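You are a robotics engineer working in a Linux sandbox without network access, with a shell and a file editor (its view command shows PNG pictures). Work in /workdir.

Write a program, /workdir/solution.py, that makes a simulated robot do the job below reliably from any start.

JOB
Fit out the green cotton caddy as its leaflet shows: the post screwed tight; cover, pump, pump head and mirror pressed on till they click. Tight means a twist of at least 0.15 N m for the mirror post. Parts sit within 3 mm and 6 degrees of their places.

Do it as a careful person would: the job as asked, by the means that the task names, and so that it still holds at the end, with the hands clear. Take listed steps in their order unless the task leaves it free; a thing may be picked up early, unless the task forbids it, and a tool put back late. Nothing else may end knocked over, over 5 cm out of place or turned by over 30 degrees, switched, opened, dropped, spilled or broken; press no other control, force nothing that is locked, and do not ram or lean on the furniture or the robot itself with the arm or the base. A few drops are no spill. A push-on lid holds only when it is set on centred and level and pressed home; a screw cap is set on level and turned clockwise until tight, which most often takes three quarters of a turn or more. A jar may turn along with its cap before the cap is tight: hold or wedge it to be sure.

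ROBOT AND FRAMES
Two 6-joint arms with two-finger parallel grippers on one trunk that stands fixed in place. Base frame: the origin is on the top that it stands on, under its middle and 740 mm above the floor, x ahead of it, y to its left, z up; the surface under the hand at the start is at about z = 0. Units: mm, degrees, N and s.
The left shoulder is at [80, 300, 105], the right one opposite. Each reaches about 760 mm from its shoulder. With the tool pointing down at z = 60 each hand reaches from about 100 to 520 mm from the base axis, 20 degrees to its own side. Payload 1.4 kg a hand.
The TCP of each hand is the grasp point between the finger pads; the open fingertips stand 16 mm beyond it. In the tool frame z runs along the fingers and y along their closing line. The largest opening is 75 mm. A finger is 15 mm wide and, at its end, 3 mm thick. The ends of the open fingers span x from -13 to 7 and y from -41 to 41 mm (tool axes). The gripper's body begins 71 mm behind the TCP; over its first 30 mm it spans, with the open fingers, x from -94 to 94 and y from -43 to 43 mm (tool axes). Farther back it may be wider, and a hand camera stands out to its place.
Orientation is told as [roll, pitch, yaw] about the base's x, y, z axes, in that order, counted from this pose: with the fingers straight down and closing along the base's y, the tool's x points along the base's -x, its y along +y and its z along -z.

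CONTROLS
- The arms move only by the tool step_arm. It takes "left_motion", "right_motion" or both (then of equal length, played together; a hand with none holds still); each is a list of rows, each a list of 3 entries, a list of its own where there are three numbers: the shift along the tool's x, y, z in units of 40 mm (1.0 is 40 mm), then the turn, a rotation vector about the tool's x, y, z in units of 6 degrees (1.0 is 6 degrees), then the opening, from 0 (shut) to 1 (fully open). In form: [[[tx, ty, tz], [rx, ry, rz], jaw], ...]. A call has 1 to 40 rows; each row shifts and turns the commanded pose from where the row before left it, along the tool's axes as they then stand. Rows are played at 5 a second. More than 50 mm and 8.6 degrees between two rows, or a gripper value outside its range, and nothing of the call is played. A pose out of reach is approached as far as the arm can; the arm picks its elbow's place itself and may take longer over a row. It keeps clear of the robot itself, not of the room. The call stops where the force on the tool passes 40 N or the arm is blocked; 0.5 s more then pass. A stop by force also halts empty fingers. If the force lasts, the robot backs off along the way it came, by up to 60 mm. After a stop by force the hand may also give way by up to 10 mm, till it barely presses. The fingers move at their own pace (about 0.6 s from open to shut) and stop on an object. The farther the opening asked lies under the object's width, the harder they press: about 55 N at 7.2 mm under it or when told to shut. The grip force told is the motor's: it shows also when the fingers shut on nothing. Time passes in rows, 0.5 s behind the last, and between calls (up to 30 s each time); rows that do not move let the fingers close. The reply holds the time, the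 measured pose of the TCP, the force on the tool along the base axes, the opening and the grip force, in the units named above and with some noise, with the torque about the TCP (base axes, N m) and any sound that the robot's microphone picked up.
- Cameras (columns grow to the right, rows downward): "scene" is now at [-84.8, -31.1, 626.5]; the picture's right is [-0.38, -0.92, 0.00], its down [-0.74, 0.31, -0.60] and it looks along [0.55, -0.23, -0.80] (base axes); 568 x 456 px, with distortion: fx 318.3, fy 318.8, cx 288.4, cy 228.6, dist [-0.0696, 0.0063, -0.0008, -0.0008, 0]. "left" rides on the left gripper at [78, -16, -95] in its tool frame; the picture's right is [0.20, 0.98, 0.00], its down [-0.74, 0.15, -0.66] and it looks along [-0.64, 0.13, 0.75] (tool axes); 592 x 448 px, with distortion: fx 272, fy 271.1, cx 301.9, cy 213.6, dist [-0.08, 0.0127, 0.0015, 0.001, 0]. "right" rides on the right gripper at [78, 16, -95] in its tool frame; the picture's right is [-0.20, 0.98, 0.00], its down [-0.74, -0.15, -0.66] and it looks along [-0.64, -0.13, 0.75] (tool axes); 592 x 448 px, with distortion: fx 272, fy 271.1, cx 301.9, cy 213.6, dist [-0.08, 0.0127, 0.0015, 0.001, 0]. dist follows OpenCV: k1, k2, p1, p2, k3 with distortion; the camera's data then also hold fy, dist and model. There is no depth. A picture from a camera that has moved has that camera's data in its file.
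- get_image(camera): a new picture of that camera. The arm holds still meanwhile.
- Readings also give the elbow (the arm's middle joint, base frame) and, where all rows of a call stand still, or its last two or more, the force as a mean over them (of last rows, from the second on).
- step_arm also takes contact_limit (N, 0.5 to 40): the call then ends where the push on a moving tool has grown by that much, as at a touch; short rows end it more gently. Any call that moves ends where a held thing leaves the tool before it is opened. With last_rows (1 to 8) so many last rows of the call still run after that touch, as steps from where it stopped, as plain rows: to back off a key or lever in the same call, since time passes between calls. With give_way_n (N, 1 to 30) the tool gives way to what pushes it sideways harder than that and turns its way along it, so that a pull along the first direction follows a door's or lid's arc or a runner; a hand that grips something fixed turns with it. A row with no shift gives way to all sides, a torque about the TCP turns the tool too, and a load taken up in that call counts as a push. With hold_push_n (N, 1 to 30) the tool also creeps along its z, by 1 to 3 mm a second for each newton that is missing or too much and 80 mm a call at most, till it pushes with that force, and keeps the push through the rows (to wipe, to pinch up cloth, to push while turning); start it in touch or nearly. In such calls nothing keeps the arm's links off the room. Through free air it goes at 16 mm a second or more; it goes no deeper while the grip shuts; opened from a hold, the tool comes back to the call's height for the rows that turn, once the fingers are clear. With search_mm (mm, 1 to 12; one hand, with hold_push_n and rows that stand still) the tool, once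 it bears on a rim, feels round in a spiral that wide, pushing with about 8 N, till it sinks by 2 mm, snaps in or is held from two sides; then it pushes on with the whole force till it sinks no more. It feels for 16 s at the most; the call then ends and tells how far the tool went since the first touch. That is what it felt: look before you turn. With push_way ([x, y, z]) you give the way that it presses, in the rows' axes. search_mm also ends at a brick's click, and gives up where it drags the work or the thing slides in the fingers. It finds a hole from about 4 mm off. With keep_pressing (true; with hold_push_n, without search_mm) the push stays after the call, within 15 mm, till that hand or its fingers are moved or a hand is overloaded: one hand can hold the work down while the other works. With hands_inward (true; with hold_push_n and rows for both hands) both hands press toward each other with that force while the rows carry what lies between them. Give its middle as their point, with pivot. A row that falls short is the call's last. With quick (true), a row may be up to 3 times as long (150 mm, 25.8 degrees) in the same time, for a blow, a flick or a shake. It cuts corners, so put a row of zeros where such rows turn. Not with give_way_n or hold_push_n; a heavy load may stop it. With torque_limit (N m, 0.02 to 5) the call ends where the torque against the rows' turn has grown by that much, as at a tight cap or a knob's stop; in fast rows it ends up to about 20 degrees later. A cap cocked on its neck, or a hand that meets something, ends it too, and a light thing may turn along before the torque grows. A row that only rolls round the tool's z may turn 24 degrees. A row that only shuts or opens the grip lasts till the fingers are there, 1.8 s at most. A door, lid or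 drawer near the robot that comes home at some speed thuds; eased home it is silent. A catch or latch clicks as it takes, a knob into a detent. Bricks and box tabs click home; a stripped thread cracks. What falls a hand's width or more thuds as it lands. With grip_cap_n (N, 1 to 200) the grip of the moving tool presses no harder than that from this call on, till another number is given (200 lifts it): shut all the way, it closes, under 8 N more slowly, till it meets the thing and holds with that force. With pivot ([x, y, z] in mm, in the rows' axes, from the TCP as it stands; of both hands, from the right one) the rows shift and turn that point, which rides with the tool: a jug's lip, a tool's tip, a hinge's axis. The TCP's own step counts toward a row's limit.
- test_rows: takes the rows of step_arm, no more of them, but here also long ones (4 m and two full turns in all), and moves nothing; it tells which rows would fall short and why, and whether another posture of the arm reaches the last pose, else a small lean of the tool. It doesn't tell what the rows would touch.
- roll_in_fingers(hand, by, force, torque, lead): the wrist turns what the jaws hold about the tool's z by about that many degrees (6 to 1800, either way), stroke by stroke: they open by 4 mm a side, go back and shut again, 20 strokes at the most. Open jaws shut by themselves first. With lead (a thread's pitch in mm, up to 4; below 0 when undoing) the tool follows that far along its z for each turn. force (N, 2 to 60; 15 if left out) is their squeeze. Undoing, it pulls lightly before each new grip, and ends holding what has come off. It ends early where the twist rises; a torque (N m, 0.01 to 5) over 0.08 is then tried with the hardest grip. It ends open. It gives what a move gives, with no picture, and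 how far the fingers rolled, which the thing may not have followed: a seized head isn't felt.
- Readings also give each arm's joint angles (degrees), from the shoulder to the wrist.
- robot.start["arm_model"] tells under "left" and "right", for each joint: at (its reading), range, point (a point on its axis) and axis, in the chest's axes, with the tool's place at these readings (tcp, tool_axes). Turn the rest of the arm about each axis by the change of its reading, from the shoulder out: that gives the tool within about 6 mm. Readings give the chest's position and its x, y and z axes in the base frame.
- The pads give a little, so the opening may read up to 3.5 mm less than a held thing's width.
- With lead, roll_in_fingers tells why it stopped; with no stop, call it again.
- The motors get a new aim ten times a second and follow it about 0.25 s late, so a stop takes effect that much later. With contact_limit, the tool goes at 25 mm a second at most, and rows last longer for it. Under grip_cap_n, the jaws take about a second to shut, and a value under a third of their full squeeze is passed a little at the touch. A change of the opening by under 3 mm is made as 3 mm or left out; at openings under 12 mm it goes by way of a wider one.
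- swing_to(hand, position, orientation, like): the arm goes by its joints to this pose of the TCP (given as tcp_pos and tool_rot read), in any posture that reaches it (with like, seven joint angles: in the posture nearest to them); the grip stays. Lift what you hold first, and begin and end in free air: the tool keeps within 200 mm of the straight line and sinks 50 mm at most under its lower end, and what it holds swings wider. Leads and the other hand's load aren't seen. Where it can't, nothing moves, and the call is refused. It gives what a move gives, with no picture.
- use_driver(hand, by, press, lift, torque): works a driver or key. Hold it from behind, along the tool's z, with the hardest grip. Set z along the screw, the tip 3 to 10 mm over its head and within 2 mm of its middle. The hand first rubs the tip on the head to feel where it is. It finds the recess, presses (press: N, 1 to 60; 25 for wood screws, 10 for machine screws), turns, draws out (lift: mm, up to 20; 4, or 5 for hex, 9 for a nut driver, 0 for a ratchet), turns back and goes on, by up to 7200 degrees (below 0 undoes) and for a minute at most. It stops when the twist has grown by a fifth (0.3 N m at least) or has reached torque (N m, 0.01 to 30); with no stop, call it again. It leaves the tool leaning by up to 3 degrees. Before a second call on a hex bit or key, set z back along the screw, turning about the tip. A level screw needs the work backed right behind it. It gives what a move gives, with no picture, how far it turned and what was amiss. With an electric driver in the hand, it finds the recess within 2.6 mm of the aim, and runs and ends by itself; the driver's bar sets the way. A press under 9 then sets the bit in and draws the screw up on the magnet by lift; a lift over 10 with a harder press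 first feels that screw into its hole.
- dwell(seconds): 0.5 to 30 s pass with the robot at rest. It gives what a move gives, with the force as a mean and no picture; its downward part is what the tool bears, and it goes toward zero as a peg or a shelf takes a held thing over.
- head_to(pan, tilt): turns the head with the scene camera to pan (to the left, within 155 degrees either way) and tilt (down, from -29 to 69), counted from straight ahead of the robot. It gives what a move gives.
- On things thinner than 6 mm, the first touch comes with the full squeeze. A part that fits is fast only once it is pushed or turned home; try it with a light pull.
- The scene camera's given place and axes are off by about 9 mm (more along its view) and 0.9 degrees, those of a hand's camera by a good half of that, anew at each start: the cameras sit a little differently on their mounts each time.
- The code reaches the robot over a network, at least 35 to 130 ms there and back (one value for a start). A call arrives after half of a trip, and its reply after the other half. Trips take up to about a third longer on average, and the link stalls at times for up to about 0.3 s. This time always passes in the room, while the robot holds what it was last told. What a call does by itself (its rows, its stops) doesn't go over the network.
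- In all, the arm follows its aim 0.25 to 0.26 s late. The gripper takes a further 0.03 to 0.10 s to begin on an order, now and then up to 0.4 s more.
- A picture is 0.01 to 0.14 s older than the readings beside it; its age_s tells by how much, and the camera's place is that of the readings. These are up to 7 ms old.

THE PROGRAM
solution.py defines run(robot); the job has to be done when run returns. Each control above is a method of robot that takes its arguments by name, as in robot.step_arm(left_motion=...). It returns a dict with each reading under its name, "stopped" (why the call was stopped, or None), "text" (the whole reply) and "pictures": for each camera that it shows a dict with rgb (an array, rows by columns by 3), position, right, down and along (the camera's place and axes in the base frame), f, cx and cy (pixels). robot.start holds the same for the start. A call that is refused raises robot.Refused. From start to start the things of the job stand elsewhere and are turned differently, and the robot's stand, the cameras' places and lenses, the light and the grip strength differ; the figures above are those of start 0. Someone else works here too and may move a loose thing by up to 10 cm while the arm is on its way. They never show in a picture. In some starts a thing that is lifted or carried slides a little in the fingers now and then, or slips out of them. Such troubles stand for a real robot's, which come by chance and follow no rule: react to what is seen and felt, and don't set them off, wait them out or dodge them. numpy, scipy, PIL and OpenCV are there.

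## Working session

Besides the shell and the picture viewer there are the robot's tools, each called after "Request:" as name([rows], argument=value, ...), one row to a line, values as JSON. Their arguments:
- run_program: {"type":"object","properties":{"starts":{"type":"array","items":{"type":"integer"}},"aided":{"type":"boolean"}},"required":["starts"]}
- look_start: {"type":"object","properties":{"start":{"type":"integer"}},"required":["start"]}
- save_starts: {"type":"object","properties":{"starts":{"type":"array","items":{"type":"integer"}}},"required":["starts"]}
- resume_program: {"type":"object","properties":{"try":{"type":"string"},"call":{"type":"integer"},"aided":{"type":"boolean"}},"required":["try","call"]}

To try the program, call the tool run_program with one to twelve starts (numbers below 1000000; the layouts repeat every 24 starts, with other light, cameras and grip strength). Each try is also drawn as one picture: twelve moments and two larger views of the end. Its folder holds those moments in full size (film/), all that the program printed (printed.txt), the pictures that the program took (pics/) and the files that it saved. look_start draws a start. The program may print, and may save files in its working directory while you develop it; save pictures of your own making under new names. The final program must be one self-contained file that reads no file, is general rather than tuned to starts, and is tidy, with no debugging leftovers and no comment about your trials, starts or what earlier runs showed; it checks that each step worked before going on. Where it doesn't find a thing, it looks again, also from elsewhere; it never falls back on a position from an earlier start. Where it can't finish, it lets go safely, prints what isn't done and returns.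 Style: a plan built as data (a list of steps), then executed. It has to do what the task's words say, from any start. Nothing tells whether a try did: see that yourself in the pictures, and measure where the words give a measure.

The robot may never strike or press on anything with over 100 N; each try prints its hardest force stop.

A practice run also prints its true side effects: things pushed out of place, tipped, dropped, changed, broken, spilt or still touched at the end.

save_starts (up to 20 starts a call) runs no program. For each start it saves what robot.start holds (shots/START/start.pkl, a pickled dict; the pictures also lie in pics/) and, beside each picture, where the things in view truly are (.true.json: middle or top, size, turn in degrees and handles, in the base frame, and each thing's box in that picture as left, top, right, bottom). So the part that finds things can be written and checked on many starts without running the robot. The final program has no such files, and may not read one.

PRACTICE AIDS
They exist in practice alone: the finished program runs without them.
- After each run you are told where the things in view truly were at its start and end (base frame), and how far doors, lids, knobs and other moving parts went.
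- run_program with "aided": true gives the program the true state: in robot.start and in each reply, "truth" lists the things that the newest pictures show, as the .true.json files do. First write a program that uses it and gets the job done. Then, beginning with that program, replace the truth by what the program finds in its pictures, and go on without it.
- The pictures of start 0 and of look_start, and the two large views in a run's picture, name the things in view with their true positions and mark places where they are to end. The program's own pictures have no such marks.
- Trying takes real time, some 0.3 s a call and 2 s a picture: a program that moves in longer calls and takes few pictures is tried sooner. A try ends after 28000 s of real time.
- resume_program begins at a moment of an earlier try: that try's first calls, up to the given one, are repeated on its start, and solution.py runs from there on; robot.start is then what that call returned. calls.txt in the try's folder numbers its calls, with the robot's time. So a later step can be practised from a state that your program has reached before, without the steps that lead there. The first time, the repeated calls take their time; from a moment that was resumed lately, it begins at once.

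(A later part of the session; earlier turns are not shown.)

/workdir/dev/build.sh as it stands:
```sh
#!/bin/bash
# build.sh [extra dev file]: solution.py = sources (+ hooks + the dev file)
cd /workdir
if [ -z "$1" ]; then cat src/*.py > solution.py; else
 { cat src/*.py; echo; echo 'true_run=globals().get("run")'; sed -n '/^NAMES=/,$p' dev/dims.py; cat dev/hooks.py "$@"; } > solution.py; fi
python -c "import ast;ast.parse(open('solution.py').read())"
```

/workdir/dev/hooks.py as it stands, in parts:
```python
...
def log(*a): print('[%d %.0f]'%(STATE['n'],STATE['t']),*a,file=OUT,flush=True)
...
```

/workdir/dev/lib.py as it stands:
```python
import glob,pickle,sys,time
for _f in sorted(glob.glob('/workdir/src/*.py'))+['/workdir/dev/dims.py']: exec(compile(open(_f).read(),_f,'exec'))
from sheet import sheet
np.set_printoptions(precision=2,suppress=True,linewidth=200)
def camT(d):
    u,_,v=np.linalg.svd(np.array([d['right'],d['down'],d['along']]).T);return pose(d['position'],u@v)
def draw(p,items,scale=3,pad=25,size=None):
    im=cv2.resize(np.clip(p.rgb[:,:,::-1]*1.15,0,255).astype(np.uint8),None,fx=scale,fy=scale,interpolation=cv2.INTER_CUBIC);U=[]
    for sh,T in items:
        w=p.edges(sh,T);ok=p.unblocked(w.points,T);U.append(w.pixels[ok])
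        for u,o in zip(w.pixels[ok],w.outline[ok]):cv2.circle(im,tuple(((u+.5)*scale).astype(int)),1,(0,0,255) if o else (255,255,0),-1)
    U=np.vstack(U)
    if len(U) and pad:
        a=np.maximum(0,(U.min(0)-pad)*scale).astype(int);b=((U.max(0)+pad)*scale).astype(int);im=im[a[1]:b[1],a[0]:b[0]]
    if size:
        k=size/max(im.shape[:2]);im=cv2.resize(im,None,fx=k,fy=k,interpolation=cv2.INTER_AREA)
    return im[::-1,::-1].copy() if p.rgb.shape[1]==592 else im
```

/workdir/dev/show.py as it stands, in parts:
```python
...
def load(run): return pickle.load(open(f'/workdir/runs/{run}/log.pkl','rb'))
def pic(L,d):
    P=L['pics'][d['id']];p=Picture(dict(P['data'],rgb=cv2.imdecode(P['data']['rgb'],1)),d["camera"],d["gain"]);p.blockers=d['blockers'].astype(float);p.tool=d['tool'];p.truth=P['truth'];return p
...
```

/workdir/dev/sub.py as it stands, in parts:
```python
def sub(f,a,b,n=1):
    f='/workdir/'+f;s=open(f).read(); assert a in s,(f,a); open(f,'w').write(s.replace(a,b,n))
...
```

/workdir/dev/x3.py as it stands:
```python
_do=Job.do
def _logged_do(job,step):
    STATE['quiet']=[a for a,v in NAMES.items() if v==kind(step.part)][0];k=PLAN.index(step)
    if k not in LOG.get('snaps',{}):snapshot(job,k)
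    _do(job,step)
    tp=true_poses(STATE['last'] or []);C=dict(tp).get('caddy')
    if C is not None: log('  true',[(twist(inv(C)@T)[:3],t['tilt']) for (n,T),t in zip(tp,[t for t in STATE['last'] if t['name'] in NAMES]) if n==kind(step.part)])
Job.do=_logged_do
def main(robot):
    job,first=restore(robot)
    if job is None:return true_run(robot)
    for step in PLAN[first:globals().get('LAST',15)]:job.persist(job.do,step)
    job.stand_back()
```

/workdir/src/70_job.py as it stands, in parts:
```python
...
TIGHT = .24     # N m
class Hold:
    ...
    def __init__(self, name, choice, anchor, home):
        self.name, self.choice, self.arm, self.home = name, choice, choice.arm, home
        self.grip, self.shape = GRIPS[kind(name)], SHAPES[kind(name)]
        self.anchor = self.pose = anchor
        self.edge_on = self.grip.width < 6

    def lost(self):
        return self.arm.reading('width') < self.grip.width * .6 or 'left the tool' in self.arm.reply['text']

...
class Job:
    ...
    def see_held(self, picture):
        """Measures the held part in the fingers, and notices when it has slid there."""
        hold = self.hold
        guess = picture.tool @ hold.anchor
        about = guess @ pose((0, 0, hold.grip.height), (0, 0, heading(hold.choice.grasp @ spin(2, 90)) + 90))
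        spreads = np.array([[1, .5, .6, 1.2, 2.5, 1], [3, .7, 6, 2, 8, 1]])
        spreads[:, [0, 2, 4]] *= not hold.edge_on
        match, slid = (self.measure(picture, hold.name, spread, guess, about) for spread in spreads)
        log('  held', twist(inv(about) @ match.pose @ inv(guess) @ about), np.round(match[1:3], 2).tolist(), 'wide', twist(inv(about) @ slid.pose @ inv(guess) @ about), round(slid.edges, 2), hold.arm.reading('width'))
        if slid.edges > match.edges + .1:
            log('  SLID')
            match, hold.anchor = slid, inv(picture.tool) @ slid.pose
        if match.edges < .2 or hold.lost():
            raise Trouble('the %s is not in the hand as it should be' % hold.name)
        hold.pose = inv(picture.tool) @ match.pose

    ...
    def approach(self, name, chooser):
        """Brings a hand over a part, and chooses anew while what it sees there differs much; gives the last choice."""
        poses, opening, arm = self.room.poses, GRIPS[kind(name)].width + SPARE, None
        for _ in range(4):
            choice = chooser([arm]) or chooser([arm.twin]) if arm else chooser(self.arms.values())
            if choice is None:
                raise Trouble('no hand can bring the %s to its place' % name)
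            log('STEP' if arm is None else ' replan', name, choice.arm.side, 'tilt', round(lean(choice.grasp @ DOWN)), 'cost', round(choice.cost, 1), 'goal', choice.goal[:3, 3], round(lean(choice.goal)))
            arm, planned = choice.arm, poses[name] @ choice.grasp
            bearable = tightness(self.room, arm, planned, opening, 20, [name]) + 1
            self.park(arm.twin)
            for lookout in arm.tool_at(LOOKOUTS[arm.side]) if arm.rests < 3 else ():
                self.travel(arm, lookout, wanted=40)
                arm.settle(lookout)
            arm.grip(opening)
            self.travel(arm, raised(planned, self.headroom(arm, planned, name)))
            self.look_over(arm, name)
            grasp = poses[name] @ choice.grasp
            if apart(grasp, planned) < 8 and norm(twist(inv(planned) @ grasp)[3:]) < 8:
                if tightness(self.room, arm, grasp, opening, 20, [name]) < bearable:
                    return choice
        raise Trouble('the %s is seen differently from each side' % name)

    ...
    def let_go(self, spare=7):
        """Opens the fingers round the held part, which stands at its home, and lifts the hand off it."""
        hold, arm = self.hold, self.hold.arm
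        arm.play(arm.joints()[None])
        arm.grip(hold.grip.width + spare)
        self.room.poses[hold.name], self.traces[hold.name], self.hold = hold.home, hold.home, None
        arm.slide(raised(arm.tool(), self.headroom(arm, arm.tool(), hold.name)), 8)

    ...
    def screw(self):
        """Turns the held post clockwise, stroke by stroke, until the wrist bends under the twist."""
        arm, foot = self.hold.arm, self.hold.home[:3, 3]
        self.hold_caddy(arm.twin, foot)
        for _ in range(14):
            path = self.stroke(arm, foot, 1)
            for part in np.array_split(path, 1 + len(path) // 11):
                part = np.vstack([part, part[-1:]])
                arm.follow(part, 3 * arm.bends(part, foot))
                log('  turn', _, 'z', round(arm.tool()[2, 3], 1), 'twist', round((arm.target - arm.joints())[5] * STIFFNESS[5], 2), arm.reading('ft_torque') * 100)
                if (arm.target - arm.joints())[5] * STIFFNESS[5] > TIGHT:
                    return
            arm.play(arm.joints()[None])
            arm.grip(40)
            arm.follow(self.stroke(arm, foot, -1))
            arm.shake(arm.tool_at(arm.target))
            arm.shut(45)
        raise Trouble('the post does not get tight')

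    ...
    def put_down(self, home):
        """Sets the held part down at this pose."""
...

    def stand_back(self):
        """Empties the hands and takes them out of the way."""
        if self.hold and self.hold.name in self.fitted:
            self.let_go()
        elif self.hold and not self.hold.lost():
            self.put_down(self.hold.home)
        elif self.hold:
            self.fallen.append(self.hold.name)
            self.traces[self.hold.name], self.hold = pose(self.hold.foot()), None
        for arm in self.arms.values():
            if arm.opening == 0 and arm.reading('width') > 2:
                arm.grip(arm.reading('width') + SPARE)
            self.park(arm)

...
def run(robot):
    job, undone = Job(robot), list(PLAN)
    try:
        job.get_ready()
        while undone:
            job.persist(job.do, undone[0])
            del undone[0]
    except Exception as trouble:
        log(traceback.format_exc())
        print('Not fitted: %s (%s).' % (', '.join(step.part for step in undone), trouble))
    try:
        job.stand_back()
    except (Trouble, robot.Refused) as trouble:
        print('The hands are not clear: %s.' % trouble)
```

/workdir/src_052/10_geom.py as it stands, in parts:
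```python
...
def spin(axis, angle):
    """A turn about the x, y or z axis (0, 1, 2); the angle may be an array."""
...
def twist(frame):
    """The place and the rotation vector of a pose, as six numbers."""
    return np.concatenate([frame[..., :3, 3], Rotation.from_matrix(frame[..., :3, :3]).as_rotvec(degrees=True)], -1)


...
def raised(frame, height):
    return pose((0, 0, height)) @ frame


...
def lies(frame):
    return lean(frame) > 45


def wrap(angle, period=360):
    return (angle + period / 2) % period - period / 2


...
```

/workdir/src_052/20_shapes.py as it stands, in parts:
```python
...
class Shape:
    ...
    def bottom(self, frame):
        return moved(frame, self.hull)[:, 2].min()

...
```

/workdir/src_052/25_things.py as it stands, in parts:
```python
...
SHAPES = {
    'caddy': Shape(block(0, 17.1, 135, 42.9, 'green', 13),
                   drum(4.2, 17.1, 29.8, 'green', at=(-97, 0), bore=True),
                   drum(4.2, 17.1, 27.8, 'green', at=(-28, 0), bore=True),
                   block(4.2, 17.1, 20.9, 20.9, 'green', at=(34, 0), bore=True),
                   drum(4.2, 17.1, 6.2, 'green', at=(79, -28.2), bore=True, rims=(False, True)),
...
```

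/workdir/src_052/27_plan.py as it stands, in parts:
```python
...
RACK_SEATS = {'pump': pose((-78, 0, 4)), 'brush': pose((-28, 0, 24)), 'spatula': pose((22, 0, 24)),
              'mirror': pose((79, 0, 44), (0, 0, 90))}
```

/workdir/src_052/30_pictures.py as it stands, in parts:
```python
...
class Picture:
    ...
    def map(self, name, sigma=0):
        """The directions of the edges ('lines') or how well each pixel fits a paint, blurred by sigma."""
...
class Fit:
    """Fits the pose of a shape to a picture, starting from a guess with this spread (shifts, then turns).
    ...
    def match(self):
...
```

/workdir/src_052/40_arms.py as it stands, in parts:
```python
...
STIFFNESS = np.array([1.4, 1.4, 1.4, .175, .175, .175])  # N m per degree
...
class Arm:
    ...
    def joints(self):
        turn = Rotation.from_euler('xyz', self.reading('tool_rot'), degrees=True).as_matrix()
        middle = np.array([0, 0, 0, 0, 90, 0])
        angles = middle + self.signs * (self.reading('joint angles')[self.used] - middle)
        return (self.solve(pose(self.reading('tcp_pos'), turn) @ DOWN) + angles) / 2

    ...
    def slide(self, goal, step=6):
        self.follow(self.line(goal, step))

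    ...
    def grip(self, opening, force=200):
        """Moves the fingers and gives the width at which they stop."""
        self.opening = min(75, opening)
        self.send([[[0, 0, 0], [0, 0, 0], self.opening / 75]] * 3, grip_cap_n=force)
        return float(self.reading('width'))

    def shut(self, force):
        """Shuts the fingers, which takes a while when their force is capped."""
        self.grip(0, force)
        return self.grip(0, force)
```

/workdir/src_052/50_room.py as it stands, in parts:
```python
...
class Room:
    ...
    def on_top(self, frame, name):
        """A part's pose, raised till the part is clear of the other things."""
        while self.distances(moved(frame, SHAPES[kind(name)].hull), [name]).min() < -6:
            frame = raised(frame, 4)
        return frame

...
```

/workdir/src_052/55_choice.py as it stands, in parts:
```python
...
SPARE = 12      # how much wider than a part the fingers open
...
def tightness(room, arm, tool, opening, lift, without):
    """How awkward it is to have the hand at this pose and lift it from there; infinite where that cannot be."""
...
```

View /workdir/v/s.png

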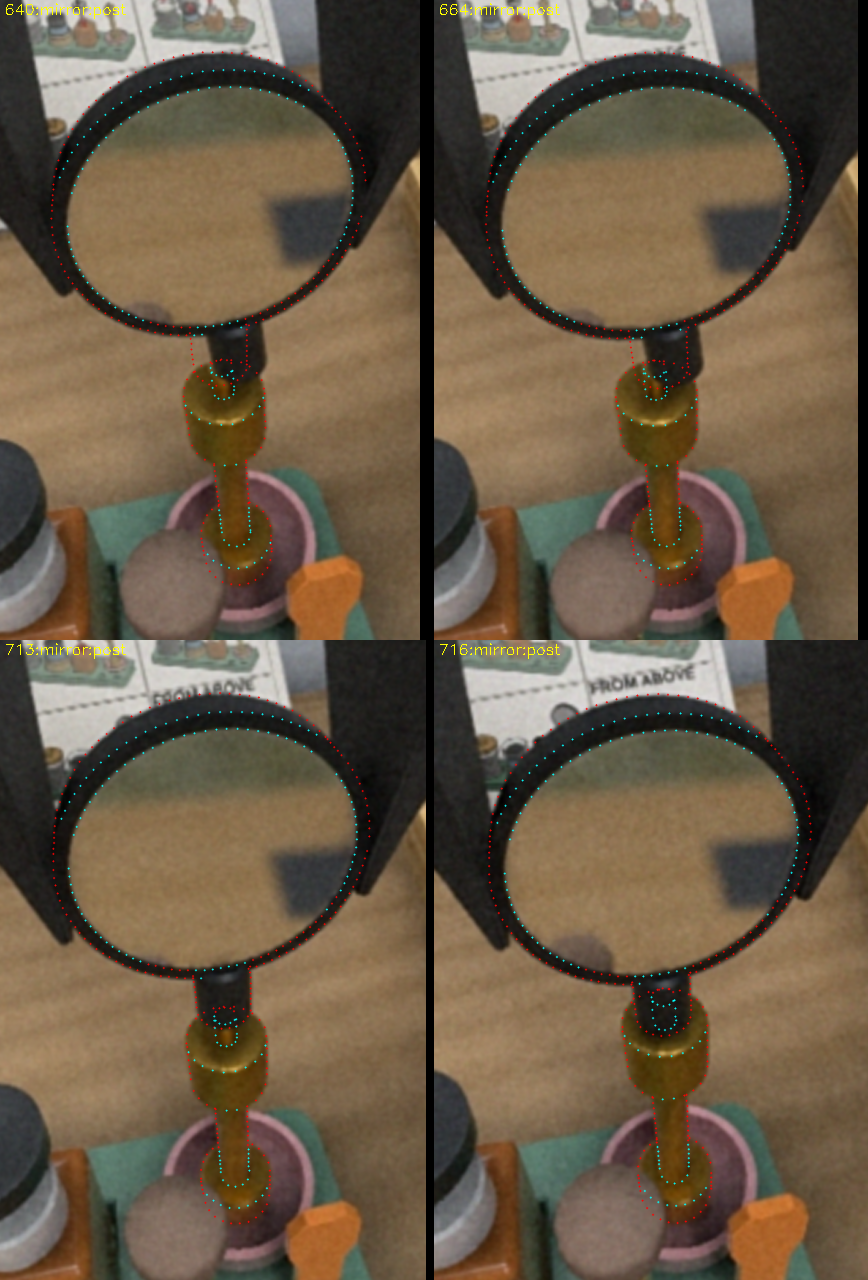

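```bash
cd /workdir/dev; cat > m2.py <<'EOF'
from show import *
import os,multiprocessing as mp
def one(run):
    L=load(run);out=[]
    cad={f['n'] for f in L['fits'] if f['name']=='post'}
    F=[f for f in L['fits'] if f['name']=='mirror' and f['basis'].shape==(6,6) and abs(f['basis'][4,4]-2.5)<.01]
    for f in (F[:6] if '107' in run else F[:4]):
        p=pic(L,f['pics'][0]);r=[]
        for roll in (5,):
            m=Fit(p,SHAPES['mirror'],f['guess'],[1,.5,.6,roll,2.5,1],f['about']).match()
            r.append('%s%.1f(%+.2f)'%('' if f['n'] in cad else 'L',(inv(f['about'])@(m.pose-f['match'][0]))[1,3],m.edges-f['match'][1]))
        out.append('/'.join(r))
    return run,out
runs=[os.path.basename(r) for r in sorted(glob.glob('/workdir/runs/05[013]_*')) if os.path.exists(r+'/log.pkl')]
R=[run[9:]+': '+' '.join(out) for run,out in mp.Pool(2).map(one,runs)]
print('\n'.join(R))
EOF
python m2.py
```

```text
100: L0.0(-0.00) 0.0(+0.00) 0.0(-0.00) 0.1(+0.01)
101: L0.0(-0.00) 0.0(-0.00) 0.0(+0.00) 0.0(-0.00)
102: L0.1(+0.00) 0.1(+0.00) 0.1(+0.00) 0.1(+0.00)
103: L0.0(+0.00) 0.0(+0.00) 0.0(+0.00) 0.0(-0.00)
104: L0.1(+0.00) 0.1(+0.01) 0.1(+0.01) 0.2(+0.00)
105: L-0.1(-0.00) -0.1(+0.00) -0.1(-0.00) -0.1(+0.00)
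106: L0.0(-0.00) 0.0(-0.00) 0.0(+0.00) 0.0(+0.00)
107: L0.3(+0.00) 4.8(+0.04) 4.8(+0.02) 5.0(+0.02) 5.0(+0.02) 4.7(+0.02)
108: L-0.0(+0.00) -0.0(+0.00) -0.0(+0.01) -0.1(+0.00)
109: L-0.0(-0.00) 0.1(+0.00) 0.1(+0.00) 0.1(+0.00)
98: L0.0(+0.00) 0.0(+0.00) 0.0(+0.00) 0.0(-0.00)
99: L0.0(-0.00) 0.0(+0.00) 0.0(+0.00) 0.0(+0.00)
110: L0.0(-0.00) -0.0(+0.00) 0.0(+0.00) 0.0(+0.00)
111: L0.0(+0.00) 0.0(-0.00) -0.0(-0.00) 0.0(+0.00)
112: L0.0(-0.00) 0.0(-0.00) 0.0(+0.00) 0.0(+0.00)
113: L0.0(-0.00) 0.0(+0.00) 0.1(+0.01) 0.0(+0.01)
114: L-0.1(-0.00) -0.1(+0.00) -0.1(+0.01) -0.1(+0.00)
120: L0.0(-0.00) 0.0(+0.00) 0.0(-0.00) 0.0(+0.00)
121: L0.0(-0.00) 0.0(+0.00) 0.0(+0.00) 0.0(+0.00)
122: L-0.2(+0.00) -0.1(+0.01) -0.1(+0.00) -0.1(+0.01)
123: L0.0(-0.00) -0.0(+0.00) -0.0(+0.00) 0.0(+0.00)
124: L0.1(+0.00) 0.0(+0.00) 0.0(+0.01) 0.1(+0.01)
125: L-0.0(+0.00) -0.0(+0.00) -0.0(-0.00) 0.0(+0.00)
127: L0.1(+0.00) 0.0(+0.00) 0.0(-0.00) 0.1(+0.00)
131: L-0.2(-0.00) -0.1(+0.00) -0.1(+0.00) -0.1(+0.00)
132: L0.1(-0.00) 0.0(+0.00) 0.0(+0.00) 0.0(+0.00)
21: L0.0(-0.00) -0.0(-0.00) -0.0(-0.00) -0.0(-0.00)
```

Request:
resume_program(try="050_start108", call=123, aided=true)

```text
start 108: the program ran to its end; ended at 541 s after 139 calls; force stops 0; side effects: none; picture: runs/054_start108/film.png
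truly, at the start (base frame, mm): caddy base middle [279.0, -57.0, 16.0], turned -97.0 degrees; ring dish middle [452.0, -42.0, 7.0], turned -82.0 degrees; pad tube middle [214.0, 138.0, 39.0], turned -119.0 degrees; bud pot middle [387.0, 45.0, 20.0], turned -90.0 degrees; toner bottle middle [485.0, 163.0, 35.0], turned -71.0 degrees; cotton pad stack middle [226.0, 224.0, 15.0], turned -82.0 degrees; cotton pad stack middle [405.0, 146.0, 15.0], turned -115.0 degrees; cotton bud bundle middle [462.0, 71.0, 36.0], turned -91.0 degrees; tube lid middle [323.0, 136.0, 14.0], turned -88.0 degrees; face brush middle [334.0, -334.0, 78.0], turned -88.0 degrees; cream spatula middle [384.0, -335.0, 68.0], turned 2.0 degrees; mirror post middle [313.0, -254.0, 49.0], turned -68.0 degrees; toner pump middle [284.0, -335.0, 39.0], turned -88.0 degrees; bud cover middle [478.0, -154.0, 27.0], turned -94.0 degrees; pump head middle [473.0, -221.0, 11.0], turned -71.0 degrees; swivel mirror middle [441.0, -331.0, 84.0], turned -88.0 degrees
truly, at the end (base frame, mm): caddy base middle [279.0, -57.0, 16.0], turned -97.0 degrees; ring dish middle [279.0, -157.0, 26.0], turned -82.0 degrees; pad tube middle [214.0, 138.0, 39.0], turned -119.0 degrees; bud pot middle [387.0, 45.0, 20.0], turned -90.0 degrees; toner bottle middle [485.0, 163.0, 35.0], turned -71.0 degrees; cotton pad stack middle [226.0, 224.0, 15.0], turned -82.0 degrees; cotton pad stack middle [405.0, 146.0, 15.0], turned -115.0 degrees; cotton bud bundle middle [462.0, 71.0, 36.0], turned -91.0 degrees; tube lid middle [323.0, 136.0, 14.0], turned -88.0 degrees; face brush middle [334.0, -334.0, 78.0], turned -88.0 degrees; cream spatula middle [384.0, -335.0, 68.0], turned 2.0 degrees; mirror post middle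 [279.0, -157.0, 71.0], turned 11.0 degrees; toner pump middle [284.0, -335.0, 39.0], turned -88.0 degrees; bud cover middle [478.0, -154.0, 27.0], turned -94.0 degrees; pump head middle [473.0, -221.0, 11.0], turned -71.0 degrees; swivel mirror middle [441.0, -331.0, 84.0], turned -88.0 degrees
```

Request:
resume_program(try="051_start124", call=116, aided=true)

```text
start 124: the program ran to its end; ended at 524 s after 129 calls; force stops 0; side effects: none; picture: runs/055_start124/film.png
truly, at the start (base frame, mm): caddy base middle [250.0, -53.0, 16.0], turned -96.0 degrees; ring dish middle [356.0, -188.0, 7.0], turned -74.0 degrees; pad tube middle [287.0, 139.0, 39.0], turned -96.0 degrees; bud pot middle [435.0, 3.0, 20.0], turned -111.0 degrees; toner bottle middle [454.0, 149.0, 35.0], turned -111.0 degrees; cotton pad stack middle [253.0, 223.0, 15.0], turned -86.0 degrees; cotton pad stack middle [373.0, 214.0, 15.0], turned -79.0 degrees; cotton bud bundle middle [474.0, 82.0, 36.0], turned -96.0 degrees; tube lid middle [370.0, 123.0, 14.0], turned -97.0 degrees; face brush middle [327.0, -323.0, 78.0], turned -108.0 degrees; cream spatula middle [375.0, -338.0, 68.0], turned -18.0 degrees; mirror post middle [285.0, -223.0, 49.0], turned -77.0 degrees; toner pump middle [279.0, -308.0, 39.0], turned -108.0 degrees; bud cover middle [440.0, -148.0, 27.0], turned -73.0 degrees; pump head middle [473.0, -238.0, 11.0], turned -86.0 degrees; swivel mirror middle [429.0, -355.0, 84.0], turned -108.0 degrees
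truly, at the end (base frame, mm): caddy base middle [250.0, -53.0, 16.0], turned -96.0 degrees; ring dish middle [251.0, -153.0, 25.0], turned -29.0 degrees; pad tube middle [287.0, 139.0, 39.0], turned -96.0 degrees; bud pot middle [435.0, 3.0, 20.0], turned -111.0 degrees; toner bottle middle [454.0, 149.0, 35.0], turned -111.0 degrees; cotton pad stack middle [253.0, 223.0, 15.0], turned -86.0 degrees; cotton pad stack middle [373.0, 214.0, 15.0], turned -79.0 degrees; cotton bud bundle middle [474.0, 82.0, 36.0], turned -96.0 degrees; tube lid middle [370.0, 123.0, 14.0], turned -97.0 degrees; face brush middle [327.0, -323.0, 78.0], turned -108.0 degrees; cream spatula middle [375.0, -338.0, 68.0], turned -18.0 degrees; mirror post middle [251.0, -153.0, 71.0], turned -5.0 degrees; toner pump middle [279.0, -308.0, 39.0], turned -108.0 degrees; bud cover middle [440.0, -148.0, 27.0], turned -73.0 degrees; pump head middle [473.0, -238.0, 11.0], turned -86.0 degrees; swivel mirror middle [429.0, -355.0, 84.0], turned -108.0 degrees
```

```bash
cd /workdir; grep -h -E "TWISTS|SAYS|TROUB" runs/05[45]_*/out.txt | cut -c1-900
```

```text
[253 522] TWISTS 0.06 0.02 -0.04 -0.00 | w21.0/41 0.07 0.02 0.05 -0.06 | w21.0/41 0.00 0.06 -0.01 0.05 | w21.1/41 0.03 0.04 0.03 -0.02 | w21.1/41 0.09 0.03 0.09 0.03 | w20.6/41 0.05(-106.0,-97.0) 0.07(-166.0,-97.0) 0.07(134.0,-97.0) 0.07(74.0,-97.0) | w20.3/42 0.29(17.0,-97.0) 0.27(14.0,-97.0) 0.25(13.0,-97.0) 0.27(13.0,-97.0) | w19.0/41 0.30(12.0,-97.0) 0.38(12.0,-97.0) 0.28(11.0,-97.0)
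[237 506] TWISTS 0.05 0.03 0.04 0.07 | w21.2/41 0.02 -0.01 0.09 0.09 | w21.0/41 0.05 -0.00 0.03 0.03 | w21.0/41 -0.00 0.03 0.00 -0.01 | w21.2/41 0.07 0.04 0.05 0.06 | w21.2/41 0.07(-120.0,-96.0) -0.00(179.0,-96.0) 0.05(120.0,-96.0) 0.13(60.0,-96.0) | w21.0/41 0.34(3.0,-96.0) 0.32(-3.0,-96.0) 0.25(-4.0,-96.0) 0.28(-4.0,-96.0) | w20.6/40 0.18(-4.0,-96.0) 0.29(-5.0,-96.0) 0.26(-5.0,-96.0)
```

```bash
cd /workdir; python - <<'EOF'
exec(open('/workdir/dev/sub.py').read())
f='src/70_job.py'
sub(f,"""        spreads = np.array([[1, .5, .6, 1.2, 2.5, 1], [3, .7, 6, 2, 8, 1]])
        spreads[:, [0, 2, 4]] *= not hold.edge_on
""","""        spreads = np.array([[1, .5, .6, 1.2, 2.5, 1], [3, .7, 6, 3, 8, 1]])
        spreads[:, 3] += max(hold.grip.rolls) / 6       # a disc may roll between the fingers
        spreads[:, [0, 2, 4]] *= not hold.edge_on       # these do not show from the edge
""")
sub(f,"""        self.edge_on = self.grip.width < 6
""","""        self.edge_on, self.returns = self.grip.width < 6, 0
""")
sub(f,'''until the wrist bends under the twist."""
        arm, foot = self.hold.arm, self.hold.home[:3, 3]
''','''until the wrist stays bent under the twist."""
        arm, foot, twists = self.hold.arm, self.hold.home[:3, 3], [0, 0]
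''')
sub(f,"""                if (arm.target - arm.joints())[5] * STIFFNESS[5] > TIGHT:
""","""                twists.append((arm.target - arm.joints())[5] * STIFFNESS[5])
                if np.median(twists[-3:]) > TIGHT:
""")
sub(f,"arm.shut(45)","arm.shut(55)")
sub(f,"""    def stand_back(self):
""",'''    def put_back(self):
        """Sets the held part down where it came from, turned to suit the arm; where it is, if that keeps failing."""
        hold, arm = self.hold, self.hold.arm

        def cost(turn):
            tool = hold.home @ spin(2, turn) @ inv(hold.pose)
            return abs(turn) / 20 + tightness(self.room, arm, tool, hold.grip.width + SPARE, 20, [])

        hold.returns += 1
        if hold.returns < 3:
            keyed = lies(hold.home) or hold.name in RACK_SEATS and hold.grip.turns
            hold.home = hold.home @ spin(2, 0 if keyed else min(wrap(np.arange(0, 360, 30)), key=cost))
            return self.put_down(hold.home)
        frame = arm.tool() @ hold.pose
        rest = self.room.on_top(raised(frame, -hold.shape.bottom(frame)), hold.name)
        hold.home = min(frame, rest, key=hold.shape.bottom)
        self.fallen.append(hold.name)
        arm.slide(hold.home @ inv(hold.pose), 4)
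        self.let_go(SPARE)

    def stand_back(self):
''')
sub(f,"""not self.hold.lost():
            self.put_down(self.hold.home)
""","""not self.hold.lost():
            self.put_back()
""")
sub(f,"""    try:
        job.stand_back()
    except (Trouble, robot.Refused) as trouble:
        print('The hands are not clear: %s.' % trouble)
""","""    for _ in range(4):
        with suppress(Trouble, robot.Refused):
            return job.stand_back()
    print('The hands are not clear.')
""")
EOF
sed -n '/def screw/,/does not get tight/p' src/70_job.py | grep -n log; for s in 21 127; do python - <<EOF
import glob,os
n=[os.path.basename(f)[:-4] for f in sorted(glob.glob('/workdir/runs/052_start$s/pics/*.png'))]
# scene pictures that are not followed by a hand picture within 1 number
print($s,[ (n[i-2],n[i-1],x) for i,x in enumerate(n) if 'scene' in x and i>25 and i+1<len(n) and int(n[i+1].split('_')[0])-int(x.split('_')[0])>5][:6])
EOF
done
```

```text
10:                log('  turn', _, 'z', round(arm.tool()[2, 3], 1), 'twist', round((arm.target - arm.joints())[5] * STIFFNESS[5], 2), arm.reading('ft_torque') * 100)
21 []
127 [('169_right', '172_right', '271_scene'), ('378_scene', '379_left', '383_scene')]
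```

```bash
cd /workdir; ls runs/052_start127/pics/*.png | xargs -n1 basename | sed 's/.png//' | awk -F_ '$1>165 && $1<345' | tr '\n' ' '; echo; ls runs/052_start21/pics/*.png | xargs -n1 basename | sed 's/.png//;s/_right/r/;s/_left/l/;s/_scene/S/' | awk '$1+0>115' | tr '\n' ' '; awk '$1>140 && $1<250 && $4!="test_rows"{printf "%s:%s%s ",$1,$2,($4=="get_image"?"*":"")}' runs/052_start127/calls.txt
```

```text
167_right 169_right 172_right 271_scene 280_right 282_right 284_right 305_scene 306_right 308_right 310_right 311_scene 315_right 317_right 319_right 322_right 329_right 341_scene 342_left 344_left 
147S 148r 150r 152r 153S 157r 159r 162r 165r 172r 179S 180r 182r 184r 185S 189r 191r 193r 197r 338S 339l 341l 343l 344S 348l 350l 352l 355l 363l 381S 382l 384l 386l 388l 389S 393l 397l 399l 402l 410l 415S 416l 418l 420l 421S 425l 427l 435S 437S 439S 441r 486S 487l 490l 492l 493S 497l 500l 502l 505l 510l 515S 516l 518l 520l 521S 525l 528l 530l 533l 538l 551S 552l 554l 556l 557S 561l 565l 567l 570l 577l 689S 690r 693r 695r 696S 700r 703r 705r 708r 710r 713r 731S 732r 734r 736r 737S 741r 744r 746r 749r 751r 754r 768S 769r 771r 773r 774S 778r 780r 782r 785r 799S 800l 802l 804l 805S 809l 812l 814l 817l 824l 833S 834r 836r 838r 839S 843r 847r 849r 852r 859r 867S 868r 870r 872r 873S 877r 881r 883r 886r 893r 908S 909r 911r 913r 914S 918r 920r 922r 925r 141:277.4 142:277.5* 143:279.7 144:281.5 145:281.6* 146:283.0 147:284.2 148:285.2 149:291.4 150:295.9 151:297.5 152:299.2 153:300.6 154:303.2 155:305.7 156:308.1 157:310.5 158:311.4 159:312.8 160:321.4 161:322.3 162:324.7 163:326.5 164:327.7 165:330.8 166:333.6 167:336.4 168:339.3 169:340.1 170:341.5 171:350.1 172:351.0 173:353.4 174:355.2 175:356.5 176:359.5 177:362.3 178:365.1 179:368.0 180:368.8 181:370.2 182:379.0 183:379.8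 184:382.2 185:384.2 186:385.5 187:388.5 188:391.3 189:394.2 190:397.0 191:397.8 192:399.2 193:407.9 194:408.7 195:411.1 196:413.0 197:414.2 198:417.2 199:420.1 200:422.9 201:425.7 202:426.6 203:428.0 204:436.6 205:437.4 206:439.9 207:441.7 208:442.9 209:446.0 210:448.8 211:451.6 212:454.4 213:455.3 214:456.7 215:465.4 216:466.3 217:468.7 218:470.5 219:471.8 220:474.8 221:476.8 222:477.7 223:479.1 224:480.9 225:482.7 226:486.5 227:487.3 228:490.4 229:493.4 230:496.1 231:500.6 232:503.6 233:506.6 234:506.8* 235:524.7 236:527.7 237:531.8 238:534.8 239:536.3 240:539.8 241:540.6 242:540.7* 243:542.0 244:542.1* 245:544.4 246:544.5* 247:546.8 248:548.0 249:549.8 
```

```bash
cd /workdir; dev/build.sh dev/x3.py
```

```text
(no output)
```

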